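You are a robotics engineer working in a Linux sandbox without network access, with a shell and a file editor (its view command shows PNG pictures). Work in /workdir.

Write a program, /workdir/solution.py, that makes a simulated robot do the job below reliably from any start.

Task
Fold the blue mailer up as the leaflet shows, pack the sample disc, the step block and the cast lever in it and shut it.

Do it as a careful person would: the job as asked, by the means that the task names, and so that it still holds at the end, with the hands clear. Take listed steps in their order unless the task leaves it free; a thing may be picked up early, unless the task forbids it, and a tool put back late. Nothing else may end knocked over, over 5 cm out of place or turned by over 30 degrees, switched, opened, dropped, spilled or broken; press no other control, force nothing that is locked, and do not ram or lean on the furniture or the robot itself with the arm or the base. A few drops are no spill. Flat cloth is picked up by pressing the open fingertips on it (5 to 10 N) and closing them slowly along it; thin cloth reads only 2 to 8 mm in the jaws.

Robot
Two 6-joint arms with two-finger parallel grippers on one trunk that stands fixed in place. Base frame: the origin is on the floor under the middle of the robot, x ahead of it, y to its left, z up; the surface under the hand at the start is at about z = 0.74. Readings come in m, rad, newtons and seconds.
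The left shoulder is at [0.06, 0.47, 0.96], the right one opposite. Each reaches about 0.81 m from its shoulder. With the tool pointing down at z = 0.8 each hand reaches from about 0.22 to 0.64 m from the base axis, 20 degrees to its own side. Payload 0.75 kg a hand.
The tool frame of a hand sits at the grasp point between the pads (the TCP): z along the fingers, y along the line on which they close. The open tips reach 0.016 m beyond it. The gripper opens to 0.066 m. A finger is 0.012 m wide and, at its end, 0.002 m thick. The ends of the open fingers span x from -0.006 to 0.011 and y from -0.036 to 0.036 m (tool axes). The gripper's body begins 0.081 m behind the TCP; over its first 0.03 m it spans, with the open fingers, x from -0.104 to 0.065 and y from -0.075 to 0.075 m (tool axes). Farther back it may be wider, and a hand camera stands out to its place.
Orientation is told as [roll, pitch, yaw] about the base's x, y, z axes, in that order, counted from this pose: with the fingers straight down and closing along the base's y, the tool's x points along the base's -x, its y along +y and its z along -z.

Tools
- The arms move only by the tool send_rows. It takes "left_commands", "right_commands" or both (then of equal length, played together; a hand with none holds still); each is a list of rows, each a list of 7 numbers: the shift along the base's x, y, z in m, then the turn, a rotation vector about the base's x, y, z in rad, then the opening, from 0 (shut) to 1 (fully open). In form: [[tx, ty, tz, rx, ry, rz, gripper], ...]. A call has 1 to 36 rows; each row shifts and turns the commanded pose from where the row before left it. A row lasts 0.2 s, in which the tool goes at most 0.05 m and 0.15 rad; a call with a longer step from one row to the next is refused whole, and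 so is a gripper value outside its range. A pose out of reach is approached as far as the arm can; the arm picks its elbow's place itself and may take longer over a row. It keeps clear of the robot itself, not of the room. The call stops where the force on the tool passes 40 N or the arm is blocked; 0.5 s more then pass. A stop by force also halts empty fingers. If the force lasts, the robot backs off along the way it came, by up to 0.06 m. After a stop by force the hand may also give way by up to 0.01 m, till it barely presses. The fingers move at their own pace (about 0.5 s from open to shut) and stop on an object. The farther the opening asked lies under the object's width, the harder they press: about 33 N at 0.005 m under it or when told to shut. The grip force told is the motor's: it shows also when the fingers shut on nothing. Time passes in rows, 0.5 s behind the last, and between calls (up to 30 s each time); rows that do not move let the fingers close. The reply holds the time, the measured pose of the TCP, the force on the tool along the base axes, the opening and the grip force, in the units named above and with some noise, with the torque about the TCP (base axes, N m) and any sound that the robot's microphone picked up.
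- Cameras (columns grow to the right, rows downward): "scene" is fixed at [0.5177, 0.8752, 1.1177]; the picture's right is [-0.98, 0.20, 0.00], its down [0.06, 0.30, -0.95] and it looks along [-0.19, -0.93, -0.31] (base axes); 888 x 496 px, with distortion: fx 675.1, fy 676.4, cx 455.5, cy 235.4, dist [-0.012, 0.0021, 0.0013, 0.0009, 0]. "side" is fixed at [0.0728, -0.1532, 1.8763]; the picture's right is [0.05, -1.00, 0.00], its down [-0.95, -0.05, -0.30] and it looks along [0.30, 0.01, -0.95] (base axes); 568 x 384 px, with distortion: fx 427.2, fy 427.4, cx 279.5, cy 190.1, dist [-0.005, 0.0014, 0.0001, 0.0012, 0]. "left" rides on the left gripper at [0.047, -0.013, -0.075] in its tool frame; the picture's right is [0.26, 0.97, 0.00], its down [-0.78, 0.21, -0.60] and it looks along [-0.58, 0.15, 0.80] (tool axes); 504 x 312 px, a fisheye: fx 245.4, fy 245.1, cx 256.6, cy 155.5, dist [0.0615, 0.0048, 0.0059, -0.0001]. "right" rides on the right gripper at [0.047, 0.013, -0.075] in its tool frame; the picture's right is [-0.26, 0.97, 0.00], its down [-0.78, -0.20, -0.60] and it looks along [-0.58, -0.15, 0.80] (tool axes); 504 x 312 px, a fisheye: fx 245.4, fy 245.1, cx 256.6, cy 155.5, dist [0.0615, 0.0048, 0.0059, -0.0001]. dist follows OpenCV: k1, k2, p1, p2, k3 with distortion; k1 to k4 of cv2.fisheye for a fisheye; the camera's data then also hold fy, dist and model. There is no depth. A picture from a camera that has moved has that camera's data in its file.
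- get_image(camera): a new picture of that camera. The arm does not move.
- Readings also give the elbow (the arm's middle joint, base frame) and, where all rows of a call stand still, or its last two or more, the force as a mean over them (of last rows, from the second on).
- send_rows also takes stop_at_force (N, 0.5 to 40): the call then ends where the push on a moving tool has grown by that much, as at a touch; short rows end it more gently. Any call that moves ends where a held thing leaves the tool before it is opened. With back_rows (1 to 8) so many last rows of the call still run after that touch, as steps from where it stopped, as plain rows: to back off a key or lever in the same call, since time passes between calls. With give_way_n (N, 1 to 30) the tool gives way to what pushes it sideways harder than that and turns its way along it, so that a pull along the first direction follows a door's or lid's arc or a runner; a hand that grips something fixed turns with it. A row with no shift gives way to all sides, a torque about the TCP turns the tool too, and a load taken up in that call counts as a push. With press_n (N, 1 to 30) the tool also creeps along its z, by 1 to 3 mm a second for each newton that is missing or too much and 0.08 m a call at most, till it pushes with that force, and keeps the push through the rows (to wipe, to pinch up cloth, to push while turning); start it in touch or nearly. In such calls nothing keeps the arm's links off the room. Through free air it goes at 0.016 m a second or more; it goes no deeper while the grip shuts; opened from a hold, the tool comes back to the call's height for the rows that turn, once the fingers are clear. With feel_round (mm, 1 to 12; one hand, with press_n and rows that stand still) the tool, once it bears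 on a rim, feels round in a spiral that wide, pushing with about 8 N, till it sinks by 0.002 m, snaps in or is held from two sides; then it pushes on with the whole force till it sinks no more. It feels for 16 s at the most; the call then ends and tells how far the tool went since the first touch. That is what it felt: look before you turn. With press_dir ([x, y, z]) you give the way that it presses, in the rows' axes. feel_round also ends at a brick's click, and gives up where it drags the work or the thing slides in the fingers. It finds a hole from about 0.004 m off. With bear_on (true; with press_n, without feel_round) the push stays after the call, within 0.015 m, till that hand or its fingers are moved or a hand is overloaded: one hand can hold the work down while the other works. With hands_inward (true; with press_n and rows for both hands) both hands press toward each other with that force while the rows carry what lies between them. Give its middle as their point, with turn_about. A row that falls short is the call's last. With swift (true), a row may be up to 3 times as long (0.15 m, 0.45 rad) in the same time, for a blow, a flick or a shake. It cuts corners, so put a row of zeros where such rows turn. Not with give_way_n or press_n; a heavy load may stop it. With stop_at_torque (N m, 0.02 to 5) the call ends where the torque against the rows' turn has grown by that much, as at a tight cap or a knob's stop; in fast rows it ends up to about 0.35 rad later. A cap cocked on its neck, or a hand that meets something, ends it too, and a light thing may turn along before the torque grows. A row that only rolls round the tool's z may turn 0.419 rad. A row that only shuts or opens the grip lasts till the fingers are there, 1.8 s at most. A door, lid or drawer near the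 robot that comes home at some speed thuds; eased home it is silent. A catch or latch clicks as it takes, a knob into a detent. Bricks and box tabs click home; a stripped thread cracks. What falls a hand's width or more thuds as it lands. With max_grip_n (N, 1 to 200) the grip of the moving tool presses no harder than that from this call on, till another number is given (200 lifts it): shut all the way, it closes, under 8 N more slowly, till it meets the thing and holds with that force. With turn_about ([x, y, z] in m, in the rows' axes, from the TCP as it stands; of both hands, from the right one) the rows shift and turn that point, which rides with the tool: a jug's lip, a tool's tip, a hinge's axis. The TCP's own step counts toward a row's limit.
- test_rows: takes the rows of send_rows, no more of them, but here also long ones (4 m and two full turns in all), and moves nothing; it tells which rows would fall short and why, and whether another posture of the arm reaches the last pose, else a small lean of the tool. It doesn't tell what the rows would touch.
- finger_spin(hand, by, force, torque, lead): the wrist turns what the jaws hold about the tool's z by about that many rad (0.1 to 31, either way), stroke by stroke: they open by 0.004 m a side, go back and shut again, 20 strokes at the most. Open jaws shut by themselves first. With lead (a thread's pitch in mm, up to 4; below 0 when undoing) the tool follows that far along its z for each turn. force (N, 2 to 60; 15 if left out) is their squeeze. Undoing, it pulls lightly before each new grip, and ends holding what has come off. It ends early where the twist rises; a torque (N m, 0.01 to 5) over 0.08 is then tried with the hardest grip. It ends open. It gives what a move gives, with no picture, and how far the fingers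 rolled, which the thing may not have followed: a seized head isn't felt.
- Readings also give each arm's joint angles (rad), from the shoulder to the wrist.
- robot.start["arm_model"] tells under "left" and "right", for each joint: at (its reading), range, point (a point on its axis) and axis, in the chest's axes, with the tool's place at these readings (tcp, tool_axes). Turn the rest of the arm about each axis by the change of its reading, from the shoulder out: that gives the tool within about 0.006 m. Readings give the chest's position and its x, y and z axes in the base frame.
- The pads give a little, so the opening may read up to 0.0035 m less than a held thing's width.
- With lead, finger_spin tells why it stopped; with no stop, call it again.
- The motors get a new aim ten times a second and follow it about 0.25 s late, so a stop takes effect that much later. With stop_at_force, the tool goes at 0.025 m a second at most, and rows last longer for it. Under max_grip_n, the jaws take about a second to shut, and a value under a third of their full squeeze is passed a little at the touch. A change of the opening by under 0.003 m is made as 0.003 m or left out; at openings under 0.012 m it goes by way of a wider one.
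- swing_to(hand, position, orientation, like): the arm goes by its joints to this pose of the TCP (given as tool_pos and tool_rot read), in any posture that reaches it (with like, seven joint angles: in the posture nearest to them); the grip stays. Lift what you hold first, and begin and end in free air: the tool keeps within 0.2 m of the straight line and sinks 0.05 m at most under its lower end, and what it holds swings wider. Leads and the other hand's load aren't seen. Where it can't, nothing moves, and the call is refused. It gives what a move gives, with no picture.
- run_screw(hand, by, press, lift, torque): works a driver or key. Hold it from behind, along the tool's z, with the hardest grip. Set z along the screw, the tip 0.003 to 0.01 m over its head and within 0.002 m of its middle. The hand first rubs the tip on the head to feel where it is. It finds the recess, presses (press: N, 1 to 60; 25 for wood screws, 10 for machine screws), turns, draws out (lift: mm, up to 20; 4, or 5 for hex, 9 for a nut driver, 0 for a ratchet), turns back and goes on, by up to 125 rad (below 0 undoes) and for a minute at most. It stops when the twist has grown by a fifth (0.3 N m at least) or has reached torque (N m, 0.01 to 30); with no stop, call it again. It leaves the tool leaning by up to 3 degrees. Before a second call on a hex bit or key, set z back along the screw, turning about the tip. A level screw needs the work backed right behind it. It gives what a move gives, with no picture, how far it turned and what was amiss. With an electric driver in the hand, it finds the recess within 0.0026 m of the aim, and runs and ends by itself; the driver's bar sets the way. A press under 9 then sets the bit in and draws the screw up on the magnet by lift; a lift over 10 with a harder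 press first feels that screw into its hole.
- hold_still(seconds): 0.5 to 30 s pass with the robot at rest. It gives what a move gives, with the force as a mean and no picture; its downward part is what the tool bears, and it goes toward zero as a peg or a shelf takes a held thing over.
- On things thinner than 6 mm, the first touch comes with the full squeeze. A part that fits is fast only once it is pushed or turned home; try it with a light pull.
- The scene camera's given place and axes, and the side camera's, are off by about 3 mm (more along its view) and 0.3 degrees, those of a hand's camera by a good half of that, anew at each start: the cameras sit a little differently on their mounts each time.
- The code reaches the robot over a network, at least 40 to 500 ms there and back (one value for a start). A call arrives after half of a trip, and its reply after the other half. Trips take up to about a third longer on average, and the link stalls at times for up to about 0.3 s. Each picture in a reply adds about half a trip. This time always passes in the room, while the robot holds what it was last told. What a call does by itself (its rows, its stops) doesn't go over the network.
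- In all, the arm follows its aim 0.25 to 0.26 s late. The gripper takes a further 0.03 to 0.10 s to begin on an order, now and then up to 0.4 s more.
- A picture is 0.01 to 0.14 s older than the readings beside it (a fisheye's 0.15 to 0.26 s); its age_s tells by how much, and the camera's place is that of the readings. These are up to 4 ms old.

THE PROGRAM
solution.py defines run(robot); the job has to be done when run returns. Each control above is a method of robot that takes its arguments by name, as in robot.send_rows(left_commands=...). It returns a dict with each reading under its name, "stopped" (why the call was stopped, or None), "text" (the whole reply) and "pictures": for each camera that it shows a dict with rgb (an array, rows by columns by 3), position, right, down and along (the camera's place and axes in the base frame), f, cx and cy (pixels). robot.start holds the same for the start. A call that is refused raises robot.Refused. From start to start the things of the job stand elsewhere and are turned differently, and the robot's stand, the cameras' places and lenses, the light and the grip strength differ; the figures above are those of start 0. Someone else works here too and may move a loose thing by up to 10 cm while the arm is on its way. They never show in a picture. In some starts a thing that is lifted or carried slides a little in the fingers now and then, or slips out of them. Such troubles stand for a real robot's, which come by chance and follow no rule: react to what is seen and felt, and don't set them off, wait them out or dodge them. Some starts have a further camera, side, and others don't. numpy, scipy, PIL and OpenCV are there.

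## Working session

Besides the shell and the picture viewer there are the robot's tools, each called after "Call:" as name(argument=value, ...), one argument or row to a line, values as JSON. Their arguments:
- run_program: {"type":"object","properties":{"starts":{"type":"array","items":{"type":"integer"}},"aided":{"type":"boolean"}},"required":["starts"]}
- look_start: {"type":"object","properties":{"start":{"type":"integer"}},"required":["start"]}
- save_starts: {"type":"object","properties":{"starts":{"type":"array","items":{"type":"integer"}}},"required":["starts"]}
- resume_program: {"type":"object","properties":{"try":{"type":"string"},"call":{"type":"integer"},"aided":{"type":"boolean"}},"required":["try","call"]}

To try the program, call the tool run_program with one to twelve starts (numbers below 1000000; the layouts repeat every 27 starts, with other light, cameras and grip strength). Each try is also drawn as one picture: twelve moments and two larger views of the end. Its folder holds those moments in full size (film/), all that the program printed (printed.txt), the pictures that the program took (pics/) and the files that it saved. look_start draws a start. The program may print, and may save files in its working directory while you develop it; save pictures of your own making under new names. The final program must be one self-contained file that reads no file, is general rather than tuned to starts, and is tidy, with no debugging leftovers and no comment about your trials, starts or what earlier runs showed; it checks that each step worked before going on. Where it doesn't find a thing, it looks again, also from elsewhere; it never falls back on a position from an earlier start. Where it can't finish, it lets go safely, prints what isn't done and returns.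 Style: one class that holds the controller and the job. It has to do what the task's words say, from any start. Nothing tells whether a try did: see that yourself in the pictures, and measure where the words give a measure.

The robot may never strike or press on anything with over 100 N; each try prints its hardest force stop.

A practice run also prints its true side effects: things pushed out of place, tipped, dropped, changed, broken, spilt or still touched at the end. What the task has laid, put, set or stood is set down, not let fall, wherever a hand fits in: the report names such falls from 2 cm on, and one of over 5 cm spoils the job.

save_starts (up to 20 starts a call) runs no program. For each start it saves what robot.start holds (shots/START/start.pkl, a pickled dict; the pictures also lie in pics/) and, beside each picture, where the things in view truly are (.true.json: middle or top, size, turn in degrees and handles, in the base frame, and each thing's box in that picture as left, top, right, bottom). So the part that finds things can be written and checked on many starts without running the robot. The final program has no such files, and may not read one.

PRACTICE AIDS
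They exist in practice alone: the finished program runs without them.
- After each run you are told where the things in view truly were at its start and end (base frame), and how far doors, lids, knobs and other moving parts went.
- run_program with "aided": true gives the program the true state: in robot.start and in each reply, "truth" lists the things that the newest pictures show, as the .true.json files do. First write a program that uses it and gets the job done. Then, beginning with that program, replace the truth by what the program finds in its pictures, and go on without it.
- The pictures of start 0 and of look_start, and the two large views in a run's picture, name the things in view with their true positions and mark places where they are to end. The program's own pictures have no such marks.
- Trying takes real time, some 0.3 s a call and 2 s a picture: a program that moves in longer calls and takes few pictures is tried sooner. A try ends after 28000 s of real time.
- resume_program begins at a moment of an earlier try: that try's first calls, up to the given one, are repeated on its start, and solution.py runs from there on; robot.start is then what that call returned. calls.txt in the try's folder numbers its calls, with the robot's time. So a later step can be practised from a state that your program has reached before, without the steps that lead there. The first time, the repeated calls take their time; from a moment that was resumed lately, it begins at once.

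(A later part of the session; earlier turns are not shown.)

View /workdir/runs/099_start1000/film.png

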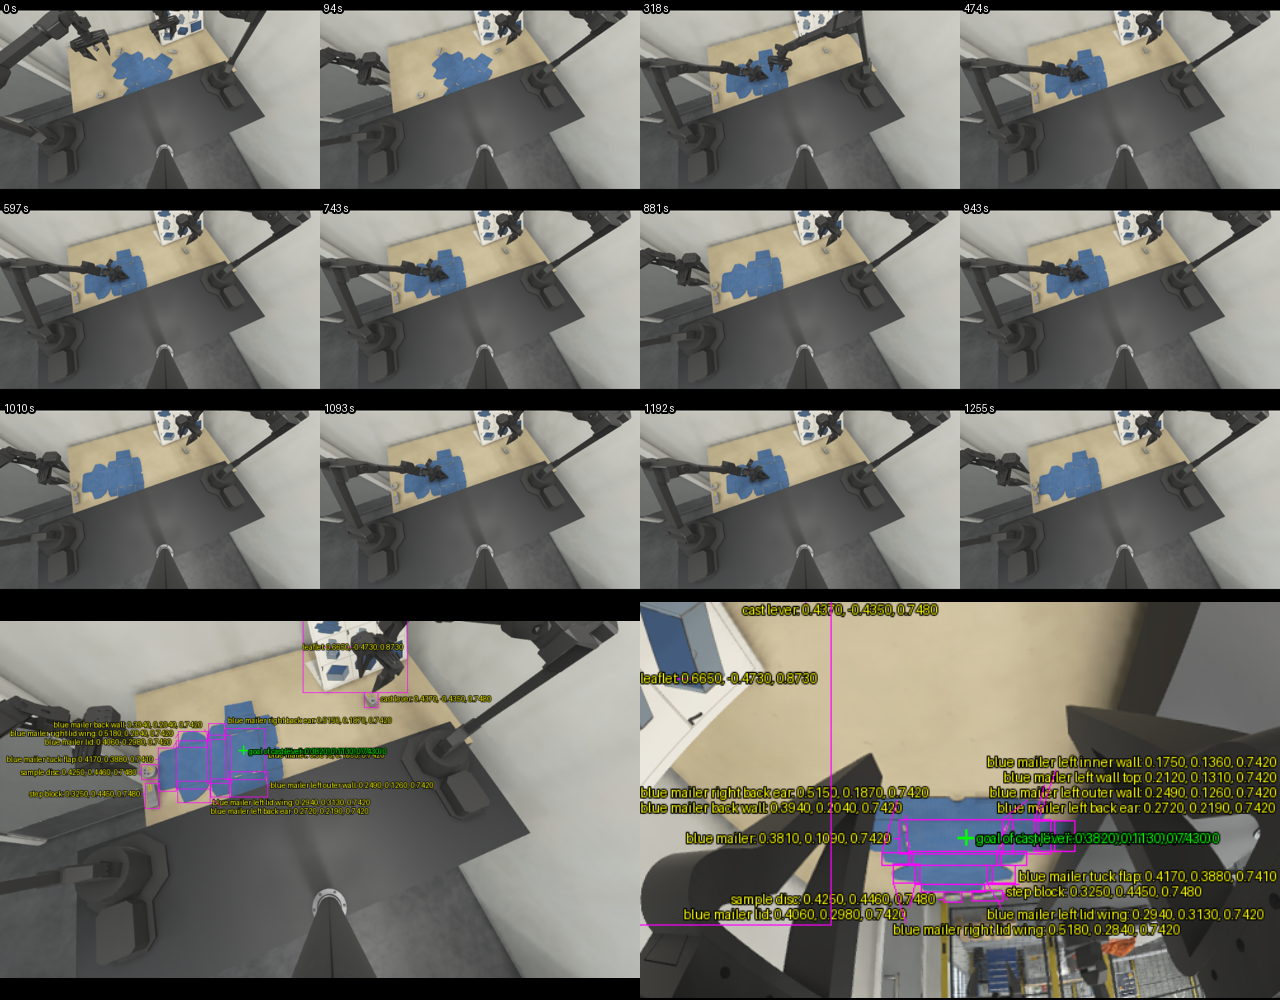

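```bash
cd /workdir && sed -n 520,1050p solution.py
```

```text
            self.restart(hand, self.reading[hand + "_width"] * 1000)
        self.box, self.views, self.bent, self.locked = None, [], set(), []
        self.parts, self.packed = {}, []
        self.heard, self.laden, self.grip = "", None, None

    # ---------------------------------------------------------------------------- readings

    def call(self, name, **arguments):
        reply = getattr(self.robot, name)(**arguments)
        self.reading.update({k: v for k, v in reply.items() if k != "pictures"})
        self.heard += "".join(line for line in reply["text"].splitlines() if line.startswith("heard"))
        return reply

    def read(self, hand):
        R = Rotation.from_euler("xyz", self.reading[hand + "_tool_rot"]).as_matrix() @ TOOL_DOWN
        return np.array(self.reading[hand + "_tool_pos"]) * 1000 + R @ TIP, R

    def width(self, hand):
        return self.reading[hand + "_width"] * 1000

    def force(self, hand):
        return np.array(self.reading[hand + "_contact_force"])

    def pose(self, hand):
        return pose_of(hand, *true_frame(hand, *self.read(hand), self.offsets[hand]), self.width(hand))

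    def restart(self, hand, opening):
        """Take the measured pose for the commanded one."""
        self.sent[hand] = self.read(hand)
        self.goal[hand] = hand_pose(*self.pose(hand)[:6], opening)
        self.lead[hand] = np.zeros(6)

    def room(self, hand, x, y, z, toward=0.0, tilt=0.0, spin=0.0, opening=0.0, force=(0, 0, 0)):
        """A hand pose given in the box frame; the fingers lean by tilt and point to the heading toward."""
        yaw = self.box["yaw"]
        place = turn(UP * yaw) @ [x, y, z] + [self.box["x"], self.box["y"], TABLE]
        return unwound(hand, hand_pose(*place, tilt * cos(toward + yaw), tilt * sin(toward + yaw), spin + yaw,
                                       opening, turn(UP * yaw) @ force))

    def local(self, point):
        return turn(UP * -self.box["yaw"]) @ (np.asarray(point)[:3] - [self.box["x"], self.box["y"], TABLE])

    # ------------------------------------------------------------------------------ motion

    def move(self, paths, speed=200.0, rest=0, **options):
        """Take each hand in paths through its poses."""
        tracks = {hand: [self.goal[hand]] for hand in paths}
        for k in range(max(map(len, paths.values()))):
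            steps = {hand: poses[min(k, len(poses) - 1)] - tracks[hand][-1] for hand, poses in paths.items()}
            n = max(rows_for(step, speed) for step in steps.values())
            for hand, step in steps.items():
                tracks[hand] += [tracks[hand][-1] + step * (i + 1) / n for i in range(n)]
        tracks = {hand: track[1:] + track[-1:] * rest for hand, track in tracks.items()}
        while any(tracks.values()):
            commands = {hand + "_commands": [self.row(hand, pose) for pose in tracks[hand][:36]] for hand in tracks}
            reply = self.call("send_rows", **commands, **options)
            stop, done = reply["stopped"], 36
            if stop and "left the tool" in stop and not self.laden:
                # Card that shifts between the jaws ends a call, too: go on from that row.
                done, count = int(re.search(r"row (\d+)", reply["text"])[1]), max(map(len, tracks.values()))
                tracks = {hand: tracks.get(hand, [self.goal[hand]] * count) for hand in HANDS}
                tracks = {hand: track + track[-1:] * (done >= count) for hand, track in tracks.items()}
                self.sent = {hand: self.read(hand) for hand in HANDS}
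            elif stop:
                for hand in HANDS:
                    self.restart(hand, self.goal[hand][6])
                raise Trouble(stop)
            for hand in tracks:
                if f"{hand} hand out of reach" in reply["text"]:
                    self.sent[hand] = self.read(hand)
            tracks = {hand: track[done:] for hand, track in tracks.items()}

    def aim(self, hand, pose):
        return read_frame(hand, pose[:3], attitude(pose), self.offsets[hand])

    def command(self, hand, pose):
        """What to command next for pose: each soft joint is led by its dead band and by its load."""
        (p0, R0), (p1, R1) = self.aim(hand, self.goal[hand]), self.aim(hand, pose)
        J = np.array([[*np.radians(np.cross(axis, p1 - point)), *axis] for axis, point in joint_axes(hand, p1, R1)]).T
        travel = np.linalg.lstsq(J, np.r_[p1 - p0, turn_of(R1 @ R0.T)], rcond=None)[0]
        self.lead[hand] = np.clip(self.lead[hand] + 4 * travel, -DEAD_BAND, DEAD_BAND)
        return true_frame(hand, p1, R1, self.lead[hand] + np.degrees(pose[7:] @ J[:3]) / STIFFNESS)

    def rebase(self, hand, force):
        """Go on from where the hand has got to, taking it to push there with this force."""
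        self.goal[hand] = changed(self.pose(hand), 0, self.goal[hand][6], force)
        self.sent[hand] = self.command(hand, self.goal[hand])

    def row(self, hand, pose):
        (p0, R0), (p1, R1) = self.sent[hand], self.command(hand, pose)
        shift, swing = p1 - R1 @ TIP - p0 + R0 @ TIP, turn_of(R1 @ R0.T)
        shift *= min(1.0, 49.5 / (np.linalg.norm(shift) + 1e-9))
        swing *= min(1.0, 8.5 / (np.linalg.norm(swing) + 1e-9))
        R1 = turn(swing) @ R0
        self.sent[hand], self.goal[hand] = (p0 - R0 @ TIP + shift + R1 @ TIP, R1), np.array(pose, float)
        return [*map(float, shift / 1000), *map(float, np.radians(swing)), float(np.clip(pose[6] / JAWS, 0, 1))]

    def go(self, hand, *poses, **options):
        return self.move({hand: poses}, **options)

    def by(self, hand, shift, opening=None, force=(0, 0, 0)):
        """The hand's commanded pose, shifted."""
        return changed(self.goal[hand], shift, opening, force)

    def settle(self, *hands, within=2.0, tries=3):
        """Correct the commands until the soft joints have brought the free hands where they were told."""
        for remaining in range(tries, -1, -1):
            paths = {}
            for hand in hands:
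                (p, R), (p0, R0) = self.read(hand), self.aim(hand, self.goal[hand])
                if not remaining and np.linalg.norm(p - p0) > 20:
                    raise Trouble(f"the {hand} hand does not get to its place")
                if remaining and max(np.linalg.norm(p - p0), np.linalg.norm(turn_of(R @ R0.T))) > within:
                    paths[hand] = [self.goal[hand]]
                    self.goal[hand] = self.pose(hand)
                    self.sent[hand] = (self.sent[hand][0] + 0.7 * (p - p0),
                                       turn(0.7 * turn_of(R @ R0.T)) @ self.sent[hand][1])
            if not paths:
                return
            self.move(paths)

    def land(self, *hands, limit=24.0, step=3.0):
        """Lower the hands until they bear on something, and take that place for their goal."""
        free = list(hands)
        for _ in range(int(limit / step)):
            before = {hand: self.pose(hand)[2] for hand in free}
            self.move({hand: [self.by(hand, UP * -step)] for hand in free})
            free = [hand for hand in free if before[hand] - self.pose(hand)[2] > 0.35 * step or self.force(hand)[2] < 4]
            if not free:
                break
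        for hand in hands:
            self.rebase(hand, UP * -np.clip(self.force(hand)[2], 4, 12))
        return not free

    # ------------------------------------------------------------------------------ vision

    def picture(self, name):
        """A new picture, with the camera's place as read."""
        data = self.call("get_image", camera=name)["pictures"][name]
        if name not in self.gains:
            self.gains[name] = white_balance(data)
        cam = make_camera(data, self.gains[name])
        cam.name = name
        if name in HANDS:
            cam.hand = self.read(name)
        return cam

    def placed(self, cam):
        """The camera where the calibration puts it, and how it answers to changes of the calibration."""
        cam = SimpleNamespace(**vars(cam), lever=np.zeros((6, 12 + 6 * len(self.mounts))))
        column, mount = 12 + 6 * list(self.mounts).index(cam.name), self.mounts[cam.name]
        axes = np.eye(3)
        if cam.name in HANDS:
            (p0, R0), (p1, axes) = cam.hand, true_frame(cam.name, *cam.hand, self.offsets[cam.name])
            cam.p, cam.R = p1 + axes @ R0.T @ (cam.p - p0), axes @ R0.T @ cam.R
            for i, (axis, point) in enumerate(joint_axes(cam.name, p1, axes)):
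                cam.lever[:, 6 * HANDS.index(cam.name) + i] = [*np.radians(np.cross(axis, cam.p - point)), *axis]
        cam.lever[:, column:column + 6] = np.kron(np.eye(2), axes)
        cam.pivot = cam.p
        cam.slack = np.repeat([1.0, 0.25] if cam.name in HANDS else [0.3, 0.03], 3)
        return shifted(cam, cam.lever[:, column:column + 6] @ mount)

    def calibrate(self, pictures, reaches):
        """Fit the blank's place, the joints' errors and the cameras' mounts to pictures of the flat blank."""
        spread = np.concatenate([[1.0, 1.0, 1.2, 2.5, 2.0, 2.0] * 2] +
                                [np.repeat([2.0, 0.25] if name in HANDS else [4.0, 0.35], 3) for name in self.mounts])
        cams = [self.placed(cam) for cam in pictures]
        fit = fit_mailer(self.box, {"x": 20, "y": 20, "yaw": 3}, cams, spread, reaches)
        self.box = fit.box
        for i, name in enumerate(self.mounts):
            self.mounts[name] = self.mounts[name] + fit.shared[12 + 6 * i:18 + 6 * i]
        for i, hand in enumerate(HANDS):
            aim = self.aim(hand, self.goal[hand])
            self.offsets[hand] = self.offsets[hand] + fit.shared[6 * i:6 * i + 6]
            self.goal[hand][:6] = pose_of(hand, *true_frame(hand, *aim, self.offsets[hand]), 0)[:6]
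        return fit

    def look(self, expected=(), astray=6.0, doubt=12.0):
        """Measure the mailer's place and its creases; expected gives the angles that are thought to have changed."""
        fixed = [f"{hand} {part}" for hand in self.locked for part in LOCKED_SIDE]
        fixed += ["front", "back"] * bool(self.locked)
        expected = {name: angle for name, angle in dict(expected).items() if name not in fixed}
        self.box.update(expected)
        self.bent.update(expected)
        cams = [self.placed(self.picture(name)) for name in CAMERAS]
        self.views = [cam for cam in cams if np.linalg.norm(self.local(cam.p) - UP * 30) > 220]
        fits = []
        for spread in (astray, 25.0, 12.0):
            guess = max(fits, key=lambda fit: fit.good).box if len(fits) > 1 else self.box
            loose = {"x": spread, "y": spread, "yaw": spread / 2.5, **dict.fromkeys(expected, doubt)}
            free = {**{name: 3.0 if name in self.bent and name not in fixed else 0.3 for name in NAMES[1:]}, **loose}
            rough = scan_mailer(guess, free if fits else loose, self.views)
            fits.append(fit_mailer(rough, free, self.views, reaches=(12, 8, 5, 3)))
            if fits[-1].share > 0.7:
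                break
        fit = max(fits, key=lambda fit: fit.good)
        if fit.share < 0.45:
            raise Trouble("the mailer does not look as expected")
        self.box = fit_mailer(fit.box, {key: spread / 4 for key, spread in free.items()}, cams, reaches=(4, 3)).box

    def look_about(self, creases):
        """Measure a mailer that may have gone anywhere, from other places if need be."""
        for x, y, z in ((0, 0, 0), (90, -90, 40), (-20, 90, -20)):
            self.move({hand: [changed(self.home(hand), (x, y * s, z))] for hand, s in SIDE.items()}, rest=1)
            with suppress(Trouble):
                self.look({crease: self.box[crease] for crease in creases}, 20, 25)
                return self.go_home(*HANDS)
        raise Trouble("the mailer was not found")

    def look_at_blank(self):
        """Find the flat blank, wherever it lies."""
        cams = [self.placed(self.picture(name)) for name in CAMERAS]
        fit = fit_mailer(search_blank(cams), {"x": 10, "y": 10, "yaw": 3}, cams, reaches=(12, 8, 5, 3))
        if fit.share < 0.6:
            raise Trouble("the flat blank was not found")
        self.box = fit.box

    # --------------------------------------------------------------------------- setting up

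    @staticmethod
    def home(hand):
        """Out of the way, with the hand's camera on the middle of the table."""
        return hand_pose(330, 340 * SIDE[hand], 950, 0, -18 * SIDE[hand], -100 * SIDE[hand], JAWS)

    def go_home(self, *hands):
        self.move({hand: [self.home(hand)] for hand in hands})
        for hand in hands:
            self.restart(hand, JAWS)
            self.go(hand, self.home(hand))

    def let_go(self):
        """Set down what is carried, open the jaws a little, back the hands out and take them home."""
        hand, self.laden = self.laden, None
        if hand and self.width(hand) > 15:
            self.land(hand, limit=120, step=5)
        for hand in HANDS:
            self.restart(hand, min(JAWS, self.width(hand) + 12))
        self.move({hand: [self.goal[hand]] for hand in HANDS}, rest=2, max_grip_n=200)
        self.move({hand: [self.by(hand, attitude(self.goal[hand])[:, 2] * -40)] for hand in HANDS}, speed=100)
        self.release(*HANDS)

    def survey(self):
        """Find the blank, and calibrate the arms and cameras on it."""
        for errors in (*self.offsets.values(), *self.mounts.values()):
            errors[:] = 0
        for hand in HANDS:
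            self.restart(hand, JAWS)
        self.go_home(*HANDS)
        pictures = [self.picture(name) for name in CAMERAS]
        self.box = search_blank(pictures)
        self.calibrate(pictures[-1:], (12, 8, 5, 3))
        middle = self.room("left", 60, 0, 0)
        x, y = np.clip(middle[0], 330, 390), np.clip(middle[1], -60, 60)
        for hand, s in SIDE.items():
            for dx, dy, z, tilt, spin in ((20, 110, 110, 0, -150), (0, 190, 70, 35, -140), (0, 90, 110, 0, -90),
                                          (0, 170, 70, 30, -90), (-30, 80, 100, 0, 0), (0, 190, 70, 50, 0)):
                self.go(hand, hand_pose(x + dx, y + s * dy, TABLE + z, 0, -s * tilt, s * spin, JAWS), rest=1)
                pictures.append(self.picture(hand))
            self.go_home(hand)
        self.calibrate(pictures, (30, 24, 16, 12, 8, 5))
        fit = self.calibrate(pictures, (8, 5, 3, 3))
        if fit.share < 0.75:
            raise Trouble("the pictures of the blank do not agree")

    def drag(self, x, y, yaw):
        """Slide the flat blank to a new place under the fingertips of both hands."""
        start = np.array([self.box[key] for key in PLACE])
        step = np.array([x, y, yaw]) - start

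        def place(hand, share):
            bearing = 70 * SIDE[hand] + (share - 0.5) * step[2]
            return start[:2] + share * step[:2] + 120 * np.array([cos(bearing), sin(bearing)])

        def at(hand, share, height, press=0.0):
            friction = 0.55 * press * unit(place(hand, share + 0.01) - place(hand, share)) * (share > 0)
            s = SIDE[hand]
            return hand_pose(*place(hand, share), TABLE + height, -6, -18 * s, -15 * s, 0, (*friction, -press))

        self.move({hand: [at(hand, 0, 70), at(hand, 0, 12)] for hand in HANDS})
        self.settle(*HANDS)
        self.move({hand: [at(hand, 0, 1), at(hand, 0, 1, 8)] for hand in HANDS}, speed=60)
        self.move({hand: [at(hand, share, 1, 8) for share in (0, 0, 0, *np.linspace(0, 1.04, 9))] for hand in HANDS},
                  speed=60, press_n=8, press_dir=[0, 0, -1])
        self.release(*HANDS)
        self.look_at_blank()

    def place_blank(self):
        """Turn the blank's lid to the left, where both hands reach its front and back walls."""
        x, y, yaw = STATIONS["walls"]
        self.look_at_blank()
        for _ in range(9):
            self.box["yaw"] = wrap(self.box["yaw"], yaw - 60)
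            rest = yaw - self.box["yaw"]
            if abs(rest) < 5 and np.hypot(x - self.box["x"], y - self.box["y"]) < 14:
                return
            most = 62 if self.box["x"] > 305 and abs(self.box["y"] - 50) < 120 else 28
            if abs(rest) > 36:
                self.drag(330, 80, self.box["yaw"] + np.clip(rest - 24 * np.sign(rest), -most, most))
            else:
                self.drag(x, y, yaw)
        raise Trouble("the blank could not be slid into place")
    # --------------------------------------------------------------------------- folding

    @staticmethod
    def until(done, complaint, action, *arguments):
        """Repeat an action until it has worked."""
        for _ in range(3):
            if done():
                return
            action(*arguments)
        if not done():
            raise Trouble(complaint)

    def spot(self, panel, u, v, angles=(), depth=0.0):
        """Box frame place of the blank's point (u, v), and its panel's axes, with some creases at other angles."""
        Rs, ts = panel_frames({**self.box, **dict(angles), "x": 0, "y": 0, "yaw": 0})
        R, t = Rs[NAMES.index(panel)], ts[NAMES.index(panel)]
        return R @ [u, v, depth] + t - UP * TABLE, R

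    @staticmethod
    def lower_finger(pose):
        """The pose shifted so that the lower of the open fingertips is where their middle was."""
        across = attitude(pose)[:, 1]
        return changed(pose, across * np.sign(across[2]) * (pose[6] / 2 + 1), force=pose[7:])

    def hold(self, hand, x, y, toward, tilt, spin, above=100.0):
        """Press the base on the table with the shut fingertips."""
        pose = self.room(hand, x, y, 12, toward, tilt, spin)
        self.go(hand, changed(pose, UP * above), pose)
        self.settle(hand)
        self.bear_down(hand, 14)

    def bear_down(self, hand, force):
        """Press down with this force, corrected once by what is felt."""
        self.land(hand)
        self.go(hand, self.by(hand, 0, force=UP * -force), rest=2)
        self.rebase(hand, UP * -self.force(hand)[2])
        self.go(hand, self.by(hand, 0, force=UP * -force))

    def lean(self, hand, toward, tilt, spin, force):
        """Lean the hand that holds the base about its fingertips."""
        self.go(hand, self.room(hand, *self.local(self.goal[hand]), toward, tilt, spin, 0, UP * -force))
        self.bear_down(hand, force)

    def release(self, *hands):
        """Lift the hands straight out of the mailer and take them home."""
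        self.move({hand: [self.by(hand, UP * rise) for rise in (8, max(20, TABLE + 130 - self.goal[hand][2]))]
                   for hand in hands})
        self.go_home(*hands)

    def on_grip(self, hand, angle=90.0, up=0.0, opening=0.0, press=0.0, roll=0.0):
        """The jaws astride the wall that self.grip names; roll lifts the mailer's left side."""
        wall, along, lean, spin = self.grip
        if wall == "front":
            point = self.spot("front", -108, along, {"front": angle})[0]
        else:
            point = np.array([along, 95.0 * SIDE[wall], 40.0])
        lean = np.add(lean, [90 - angle, roll])
        return self.room(hand, *turn([roll, 0, 0]) @ point + UP * up, heading(lean), np.linalg.norm(lean), spin,
                         opening, UP * -press)

    def take(self, hand, *grip):
        """Grip a wall from above and set it square."""
        self.grip = grip
        angle = min(self.box["front"], 87.0) if grip[0] == "front" else 90.0
        self.go(hand, self.on_grip(hand, angle, 100, 45), self.on_grip(hand, angle, 42, 45))
        self.settle(hand)
        self.go(hand, self.on_grip(hand, angle, 0, 45))
        self.settle(hand)
        self.go(hand, self.on_grip(hand, angle), rest=2)
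        if not 0.8 < self.width(hand) < 14:
            raise Trouble(f"the {grip[0]} wall is not between the jaws")
        self.go(hand, self.on_grip(hand))
        self.box["front"] = 90.0

    def leave(self, hand):
        self.go(hand, self.on_grip(hand), *[self.on_grip(hand, opening=40)] * 3, self.on_grip(hand, 90, 100, 40))

    def carry(self, hand, *places):
        """Slide the mailer by the gripped wall through places (x, y, yaw)."""
        angle = 76.0 if self.grip[0] == "front" else 90.0
        poses = [self.on_grip(hand, angle, 2)]
        for place in places:
            start = np.array([self.box[key] for key in PLACE])
            for share in np.linspace(0, 1, 2 + int(abs(place[2] - start[2]) / 12))[1:]:
                self.box.update(zip(PLACE, start + share * (place - start)))
                poses.append(self.on_grip(hand, angle, 2))
        self.go(hand, *poses, self.on_grip(hand), speed=100)
        self.settle(hand)

    def off(self, station):
        """How far the mailer's rim is from where it would be at a station."""
        x, y, yaw = np.subtract(STATIONS[station], [self.box[key] for key in PLACE])
        return np.hypot(x, y) + 2 * abs(yaw)

    def bring(self, station, within):
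        """Take the mailer to a station by a wall, unless it is near enough."""
        if self.off(station) < within:
            return
        hand = self.locked[-1] if self.locked else "right"
        self.take(hand, *(hand, -14, (10, 0), 0) if self.locked else ("front", 20, (0, 0), 90))
        detour = [(370, 100, self.box["yaw"]), (370, 100, 20)] * (self.box["yaw"] - STATIONS[station][2] > 60)
        self.carry(hand, *detour, STATIONS[station])
        self.leave(hand)
        self.go_home(hand)
        self.look({} if self.locked else {"front": 85}, 10)

    def on_wall(self, hand, wall, radius, v, angle, tilt=45.0, force=0.0, thrust=0.0):
        """The shut fingertips on the outside of the front or back wall."""
        e = 1 if wall == "back" else -1
        point, R = self.spot(wall, e * (61.5 + radius), v, {wall: angle}, -2.5)
        return self.room(hand, *np.maximum(point, [-np.inf, -np.inf, 4]), 90 + 90 * e, tilt, -90, 0,
                         R @ [-e * thrust, 0, force])

    def set_wall(self, hand, wall, v, angle):
        """Lay a wall nearly flat on the base and keep it there, so that it springs back to square."""
        def at(angle, tilt, force):
            return self.on_wall(hand, wall, 62 if wall == "back" else 57, v, angle, tilt, force, 0.35 * force)

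        self.go(hand, *[at(a, 45, 3) for a in np.linspace(self.box[wall], 124, 5)], speed=70)
        self.go(hand, at(135, 38, 5), at(148, 35, 8), speed=12)  # here the ears meet the side panels
        if wall == "back":
            holder = OTHER[hand]
            out = -attitude(self.goal[holder])[:, 2]
            self.go(holder, self.by(holder, out * 8), self.by(holder, out * 90),
                    self.room(holder, -190, 0, 100, 0, 33, 180), speed=100)
        self.go(hand, at(angle, 35, 11), speed=25)
        self.call("hold_still", seconds=18)
        self.go(hand, *[at(a, 45, 0) for a in (145, 130, 110, 90, 70, 50)], speed=90)

    def spatula(self, hand, point, toward, spin, force=(0, 0, 0)):
        """The open jaws leaning far over, with the lower fingertip at point."""
        return self.lower_finger(self.room(hand, *point[:2], max(point[2], 5), toward, 58, spin, JAWS, force))

    def raise_front_wall(self):
        """Pry the front wall off the table, get under it and fold it over, while the left hand presses the base."""
        def at(radius, angle):
            return self.on_wall("right", "front", radius, 30, angle)

        if self.box["front"] > 78:
            return
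        if self.box["front"] < 11:
            self.place_blank()
        self.hold("left", 20, 30, 180, 45, -90)
        self.look({"front": self.box["front"]})
        for press in (14, 16, 18):
            if self.box["front"] < 11:
                self.pry_front_wall(press)
        if self.box["front"] < 11:
            raise Trouble("the front wall could not be lifted")
        self.go("right", changed(at(105, 5), UP * 60), changed(at(100, 5), UP * 3))
        self.settle("right")
        self.go("right", at(90, 0), at(56, self.box["front"] - 12), speed=100)
        self.set_wall("right", "front", 30, 153)
        self.go("left", self.by("left", 0, force=UP * -10))
        self.release(*HANDS)
        self.look({"front": 95, "left front ear": -38, "right front ear": -38})
        if self.box["front"] < 78:
            raise Trouble("the front wall does not stand")

    def pry_front_wall(self, press):
        """Crease the front wall up by the grip of one fingertip on its edge, while the left hand presses the base."""
        crease, inward = self.spot("front", -61.5, 25)[0], turn(UP * self.box["yaw"])[:, 0]

        def at(share, beyond=0.0, thrust=0.0):
            point = self.spot("front", -130.7 - beyond, 25, {"front": 54 * share})[0]
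            along = unit(crease - point)
            lift = (thrust > 0) * min(1.0, 0.3 + 3 * share) * 300 / np.linalg.norm(crease - point)
            force = thrust * along + lift * np.cross(along, PANELS["front"].axis)
            return self.lower_finger(self.room("right", *point, 0, 35 - 8 * share, -90, JAWS, force))

        self.go("right", changed(at(0, 6), UP * 70), changed(at(0, 6), UP * 5))
        self.settle("right")
        self.land("right")
        way = unit(np.cross(UP, self.goal["right"][:3] - shoulder_of("right")))
        way *= np.sign(way @ inward)
        self.go("right", self.by("right", 0, force=UP * -7),
                self.by("right", way * 8 / (way @ inward), force=7 * (way - UP)), speed=25)
        self.rebase("right", 7 * (way - UP))
        slip, held = self.goal["right"][:3] - at(0)[:3], self.goal["left"]
        arc = [at(share, -1, 10) for share in np.linspace(0, 1, 12) ** 1.3]
        arc = [changed(pose, slip, force=pose[7:]) for pose in arc]
        self.go("left", changed(held, force=UP * -press - 5 * inward))
        self.go("right", self.by("right", 0, force=10 * inward - 5 * UP), *arc, speed=100)
        self.go("left", held)
        self.go("right", changed(at(0.9, 25), slip), changed(at(0.3, 35), slip))
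        self.release("right")
        self.look({"front": 12})

    def break_back_wall(self):
        """Tip the mailer by its front wall, get under a wing and swing the lid up, to crease the back wall."""
        def under_wing(angle, out=0.0, force=0.0):
            point, R = self.spot("right wing", 214 + 0.95 * out, -113 - 0.33 * out, {"back": angle, "lid": 0}, -3)
            return self.spatula("left", point, 161, -109, R @ UP * force)

        self.release(*HANDS)
        self.take("right", "front", 40, (0, 0), 90)
        self.go("left", changed(under_wing(0, 50), UP * 60), changed(under_wing(0, 45), UP * 6))
        self.settle("left")
        self.go("right", self.on_grip("right", 88, 42, roll=-8), speed=80)
        self.settle("right")
        self.go("left", under_wing(0))
        self.settle("left")
        self.go("right", self.on_grip("right", 90, 2), speed=60)
        self.settle("right")
        self.leave("right")
        self.hold("right", -15, 0, 0, 10, 180, 60)
        self.look({"front": 85, "back": 2})
        self.go("left", *[under_wing(a, 0, 1.5) for a in range(6, 97, 10)], speed=120)
        self.go("left", *[under_wing(a) for a in (80, 60, 40, 20)], under_wing(10, 70))
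        self.release("left")
        self.look({"front": 90, "back": 32})

    def raise_back_wall(self):
        """Push the lid up from below and fold the back wall over, while the right hand presses the base."""
        def at(radius, angle, force=0.0):
            return self.on_wall("left", "back", radius, 0, angle, 48, force)

        if self.box["back"] > 85:
            return
        self.bring("walls", 35)
        if self.box["back"] > 10:
            self.hold("right", -15, 0, 0, 10, 180)
            self.look({"front": 90, "back": 40}, 10, 20)
        self.until(lambda: self.box["back"] > 18, "the back wall could not be lifted", self.break_back_wall)
        self.lean("right", 0, 33, 180, 17)
        self.box["front"] = 72.0
        self.look({"left front ear": -30, "right front ear": -30})
        start = self.box["back"] + 0.7 * self.box["lid"] - 12
        self.go("left", at(300, start + 10), at(290, start), at(236, start))
        self.go("left", *[at(236, a, 0.5) for a in np.linspace(start, 88, 7)], at(140, 90), at(60, 92, 2), speed=120)
```

```bash
cd /workdir && cp solution.py /tmp/final_v1.py && cat full.sh && cat src/dev.py && grep -n "#D" src/50_fold.py | head -40; cat runs/099_start1000/calls.txt | sed -n 150,260p
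```

```text
#!/bin/bash
# full.sh [first stage] [last stage, exclusive] [resume run] [call]
R=""; [ -n "$3" ] && R=",(\"$3\",$4)"
/workdir/mk.sh <<EOF
def run(robot):
    j=Dev(robot$R); j.span=(${1:-0},${2:-99})
    try: j.run()
    except Exception:
        import traceback; print(traceback.format_exc())
EOF

# ======================================================================== development only
import pickle, os, sys, time, re
np.set_printoptions(precision=1, suppress=True, linewidth=200)
def print(*a, _p=print, **k):
    if os.path.basename(sys.argv[0]) in ('d.py', 'a.py', 'b.py', 'c.py', '-', '-c'): return _p(*a, **k)
    with open('log.txt', 'a') as f: _p(*a, file=f)
DBG = []
TRUE = {'front': 'front wall', 'back': 'back wall', 'lid': 'lid', 'tuck': 'tuck flap'}
for _h in HANDS:
    TRUE.update({f'{_h} {a}': f'{_h} {b}' for a, b in (('outer', 'outer wall'), ('top', 'wall top'), ('inner', 'inner wall'), ('back ear', 'back ear'), ('front ear', 'front ear'), ('wing', 'lid wing'))})
def short(k): return k if ' ' not in k else ''.join(w[0] for w in k.split()).upper()
def truebox(T, old=None, since=-1):
    m = T['blue mailer']; st = dict(old or dict.fromkeys(NAMES[1:], 0.)); st.update(x=m['centre'][0]*1000, y=m['centre'][1]*1000, yaw=wrap(m['yaw']+90.))
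    for k, n in TRUE.items():
        if n in T and T[n].get('n', 0) >= since: st[k] = T[n]['now']
    return st
def boxtext(b): return re.sub(r'([LR])O=(89|9[01]) .T=[89]. .I=(9.|10.)( .BE=90)?( .FE=90)?', r'\1+', f"({b['x']:.0f},{b['y']:.0f},{b['yaw']:.1f}) " + ' '.join(f'{short(k)}={b[k]:.0f}' for k in NAMES[1:] if abs(b[k]) > 1.4))
class Dev(Job):
    def __init__(s, robot, resume=None):
        s.n = 0; s.truth = {}; s.log = {}; s.mem = {}; s.heard = ''; s.laden = False
        if resume:
            st = pickle.load(open(f'/workdir/runs/{resume[0]}/state.pkl', 'rb'))
            s.__dict__.update(pickle.loads(st[resume[1]])); s.robot = robot; s.log = {k: v for k, v in st.items() if k <= s.n}
            s.__dict__.setdefault('bent', {k for k in NAMES[1:] if abs(s.box[k]) > 8}); s.__dict__.pop('span', None); s.__dict__.setdefault('gains', {}); s.mem = {}
            s.goal = {h: np.r_[g, 0, 0, 0][:10] for h, g in s.goal.items()}
            old = {h: s.read(h)[0] for h in HANDS}; s.reading.update({k: v for k, v in robot.start.items() if k != 'pictures'}); s.note(robot.start)
            print('resumed; hands differ by', *[s.read(h)[0] - old[h] for h in HANDS])
        else:
            Job.__init__(s, robot); s.note(robot.start); s.cams = list(robot.start['pictures'])
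    def note(s, r):
        for t in r.get('truth', []): s.truth[t['name'].replace('blue mailer ', '')] = dict(t, n=s.n)
        s.reading.pop('truth', None)
    def save(s):
        s.log[s.n] = pickle.dumps({k: v for k, v in s.__dict__.items() if k not in ('robot', 'log', 'views', 'rgb')}); pickle.dump(s.log, open('state.pkl', 'wb'))
    def call(s, name, **kw):
        r = Job.call(s, name, **kw); s.n += 1; s.note(r); s.save()
        if name == 'get_image': s.rgb = np.asarray(r['pictures'][kw['camera']]['rgb'])
        if name != 'get_image':
            extra = [l for l in r['text'].split('\n') if not l.startswith(('t:', 'left_', 'right_', 'chest', 'left joints', 'right joints', 'stops so far', 'truth'))]
            if extra: print('   #', s.n, [e[:200] for e in extra])
        return r
    def picture(s, name):
        cam = Job.picture(s, name); cv2.imwrite(f'p{s.n:03d}_{name}.png', s.rgb[..., ::-1])
        pickle.dump(({k: v for k, v in vars(cam).items() if k in ('p', 'R', 'fisheye', 'f', 'c', 'k', 'name', 'hand')}, s.offsets, s.mounts, s.box, s.truth, s.reading), open(f'p{s.n:03d}_{name}.pkl', 'wb'))
        return cam
    def move(s, *a, **k):
        r = Job.move(s, *a, **k); s.save(); return r
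    def mark(s, tag):
        s.save(); print('==== MARK', tag, s.n, 't', s.reading['t'])
    def snap(s, *names): return [s.picture(n) for n in names if n in s.cams]
    def logged(s, f, *a, **k):
        n = s.n; prior = dict(s.box)
        try: f(s, *a, **k)
        finally:
            if 'blue mailer' in s.truth:
                t = truebox(s.truth, s.box, n + 1); b = s.box
                d = f"d({b['x']-t['x']:.1f},{b['y']-t['y']:.1f},{wrap(b['yaw']-t['yaw']):.1f}) " + ' '.join(f'{short(k)}={t[k]:.0f}' for k in NAMES[1:] if abs(b[k] - t[k]) > 4.5)
            else: t = s.box; d = ''
            pickle.dump(({**prior, **(dict(a[0]) if a else {})}, dict(a[0]) if a else {}, a[1] if len(a) > 1 else 6, t, s.goal, sys._getframe(2).f_code.co_name, list(s.locked), set(s.bent), a[2:]), open(f'look{n + 1:03d}.pkl', 'wb'))
            print(f'{n + 1:3d} look', boxtext(s.box), f'[{s.fit.good} {s.fit.share:.2f} x{s.fits}]', d); s.save()
    def look(s, *a): s.logged(Job.look, *a)
    def look_at_blank(s): s.logged(Job.look_at_blank)
    span = (0, 99); patience = 4
    def stages(s): return Job.stages(s)[s.span[0]:s.span[1]]
    def trouble(s, name):
        s.mem[name] = s.mem.get(name, 0) + 1; print('==== TROUBLE', s.n); s.save(); return s.mem[name] >= s.patience
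    def cheat(s): s.box = truebox(s.truth, s.box)
    def show(s, h, tag=''):
        p = s.pose(h); print(f'{s.n:3d} {tag} {h[0]} at', s.local(p) if s.box else p[:3], 'err', turn(UP * -s.box['yaw']) @ (p - s.goal[h])[:3], 'F', turn(UP * -s.box['yaw']) @ -s.force(h), f'w {s.width(h):.1f}')
    def angles(s, tag=''):
        if 'blue mailer' in s.truth: print(f'{s.n:3d} {tag} TRUE', boxtext(truebox(s.truth, None, s.n - 1)), 'tilt', s.truth['blue mailer']['tilt'])
def qof(h,p,R):
    A=joint_axes(h,p,R); S,E,W=A[0][1],A[2][1],A[3][1]; n,f,m,z=A[1][0],A[3][0],A[4][0],A[5][0]; u=np.degrees(np.arccos((E-S)[2]/306))*np.sign((E-S)[:2]@(W-S)[:2])
    return np.array([heading(W-S),u,-np.degrees(np.arcsin(f[2]))-u,np.degrees(np.arctan2(np.cross(n,m)@f,n@m)),np.degrees(np.arccos(f@z)),np.degrees(np.arctan2(np.cross(m,R[:,1])@z,m@R[:,1]))])
def tabtext(j, h):
    if f'{h} inner wall' not in j.truth: return ''
    d = lambda a: np.array([cos(a), sin(a)]); o, t, i = [j.truth[f'{h} {k}']['now'] for k in ('outer wall', 'wall top', 'inner wall')]
    q = np.array([98.3, 1.4]) + 68.9 * d(o) + 6.9 * d(o + t) + 70 * d(o + t + i); return f'{o} {t} {i} tab {q[0]:.2f} {q[1]:.2f}'
PART = {'disc': 'sample disc', 'block': 'step block', 'lever': 'cast lever'}
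def trueparts(j):
    print('true parts', {k: (j.local([*np.array(t['centre'][:2]) * 1000, 0])[:2].round(0).tolist(), round(wrap(t['yaw'] - j.box['yaw'], 0, 180)), t['tilt']) for k, n in PART.items() for t in [j.truth.get(n)] if t})
def partstext(j, found):
    o = f'{j.n}'
    for k, (sc, x, y, a) in found.items():
        t = j.truth.get(PART[k]); o += f' | {k} {sc:.2f} ({x:.0f},{y:.0f},{a:.0f})' + (f" d({x-t['centre'][0]*1000:.0f},{y-t['centre'][1]*1000:.0f},{wrap(a-t['yaw'],0,180) if k!='disc' else 0:.0f})" if t else '')
    return o
38:        self.show(hand, 'bears')  #D
71:        self.show(hand, 'wall held')  #D
128:            self.show(hand); self.snap('scene', 'side'); self.angles('alone')  #D
131:        self.show(hand); self.show(OTHER[hand]); self.snap('scene', 'side'); self.angles('max')  #D
178:        self.show("right", 'table')  #D
183:        self.show("right", 'slid')  #D
186:        print('   slip', turn(UP * -self.box["yaw"]) @ slip)  #D
191:        self.show("right", 'lift'); self.angles(); self.show("left")  #D
217:        self.angles('pass 1')  #D
234:        self.mark('back broken')  #D
242:        self.show('left'); self.show('right'); self.snap('scene'); self.angles('upright')  #D
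273:        self.show(hand, ear)  #D
276:        self.show(hand, ear); self.show(OTHER[hand]); self.snap('scene'); self.angles('max')  #D
281:        print('   ear angle', angle)  #D
295:        self.show(hand); self.snap('scene'); self.angles('nudged')  #D
313:        self.snap('scene'); self.angles('lifted')  #D
318:        self.show(hand); self.snap('scene'); self.angles('max')  #D
351:        self.show(hand); self.snap('side'); self.angles('low')  #D
354:        self.show(hand); self.snap('scene'); self.angles('shut'); print(tabtext(self, hand)); self.mark('rolled')  #D
366:            self.show(hand, squeeze); print('grip', self.reading[hand + '_grip_force'])  #D
369:            self.show(hand); self.snap('scene'); print(tabtext(self, hand), self.heard)  #D
391:        self.mark('ears')  #D
394:        self.mark('broken')  #D
150 225.6 s get_image
151 225.7 s get_image
152 225.9 s get_image
153 230.5 s send_rows
154 231.3 s send_rows
155 232.1 s send_rows
156 233.0 s send_rows
157 234.2 s send_rows
158 240.6 s send_rows
159 242.5 s send_rows
160 246.0 s send_rows
161 246.8 s send_rows
162 247.7 s send_rows
163 247.8 s get_image
164 248.0 s get_image
165 248.1 s get_image
166 252.7 s send_rows
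167 253.6 s send_rows
168 254.4 s send_rows
169 255.2 s send_rows
170 256.6 s send_rows
171 261.4 s send_rows
172 263.3 s send_rows
173 266.7 s send_rows
174 267.6 s send_rows
175 268.4 s send_rows
176 268.5 s get_image
177 268.7 s get_image
178 268.9 s get_image
179 273.4 s send_rows
180 274.2 s send_rows
181 275.0 s send_rows
182 275.8 s send_rows
183 277.2 s send_rows
184 280.3 s send_rows
185 282.2 s send_rows
186 285.7 s send_rows
187 286.5 s send_rows
188 287.3 s send_rows
189 287.4 s get_image
190 287.6 s get_image
191 287.7 s get_image
192 293.5 s send_rows
193 294.3 s send_rows
194 295.1 s send_rows
195 295.9 s send_rows
196 296.7 s send_rows
197 297.5 s send_rows
198 298.3 s send_rows
199 299.5 s send_rows
200 300.5 s send_rows
201 300.6 s get_image
202 300.8 s get_image
203 300.9 s get_image
204 306.3 s send_rows
205 307.2 s send_rows
206 308.0 s send_rows
207 308.8 s send_rows
208 309.6 s send_rows
209 310.4 s send_rows
210 312.1 s send_rows
211 313.1 s send_rows
212 316.8 s send_rows
213 317.6 s send_rows
214 319.0 s send_rows
215 320.2 s send_rows
216 324.7 s send_rows
217 325.6 s send_rows
218 325.7 s get_image
219 325.8 s get_image
220 326.0 s get_image
221 331.6 s send_rows
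222 332.4 s send_rows
223 333.1 s send_rows
224 334.0 s send_rows
225 334.8 s send_rows
226 335.8 s send_rows
227 337.6 s send_rows
228 338.4 s send_rows
229 342.1 s send_rows
230 342.9 s send_rows
231 344.3 s send_rows
232 345.5 s send_rows
233 349.9 s send_rows
234 350.7 s send_rows
235 350.8 s get_image
236 351.0 s get_image
237 351.2 s get_image
238 356.8 s send_rows
239 357.6 s send_rows
240 358.4 s send_rows
241 359.2 s send_rows
242 360.0 s send_rows
243 360.8 s send_rows
244 361.6 s send_rows
245 363.4 s send_rows
246 364.4 s send_rows
247 368.1 s send_rows
248 369.1 s send_rows
249 370.5 s send_rows
250 371.7 s send_rows
251 376.3 s send_rows
252 377.1 s send_rows
253 377.2 s get_image
254 377.4 s get_image
255 377.6 s get_image
256 379.4 s send_rows
257 380.6 s send_rows
258 382.2 s send_rows
259 386.7 s send_rows
260 387.5 s send_rows
```

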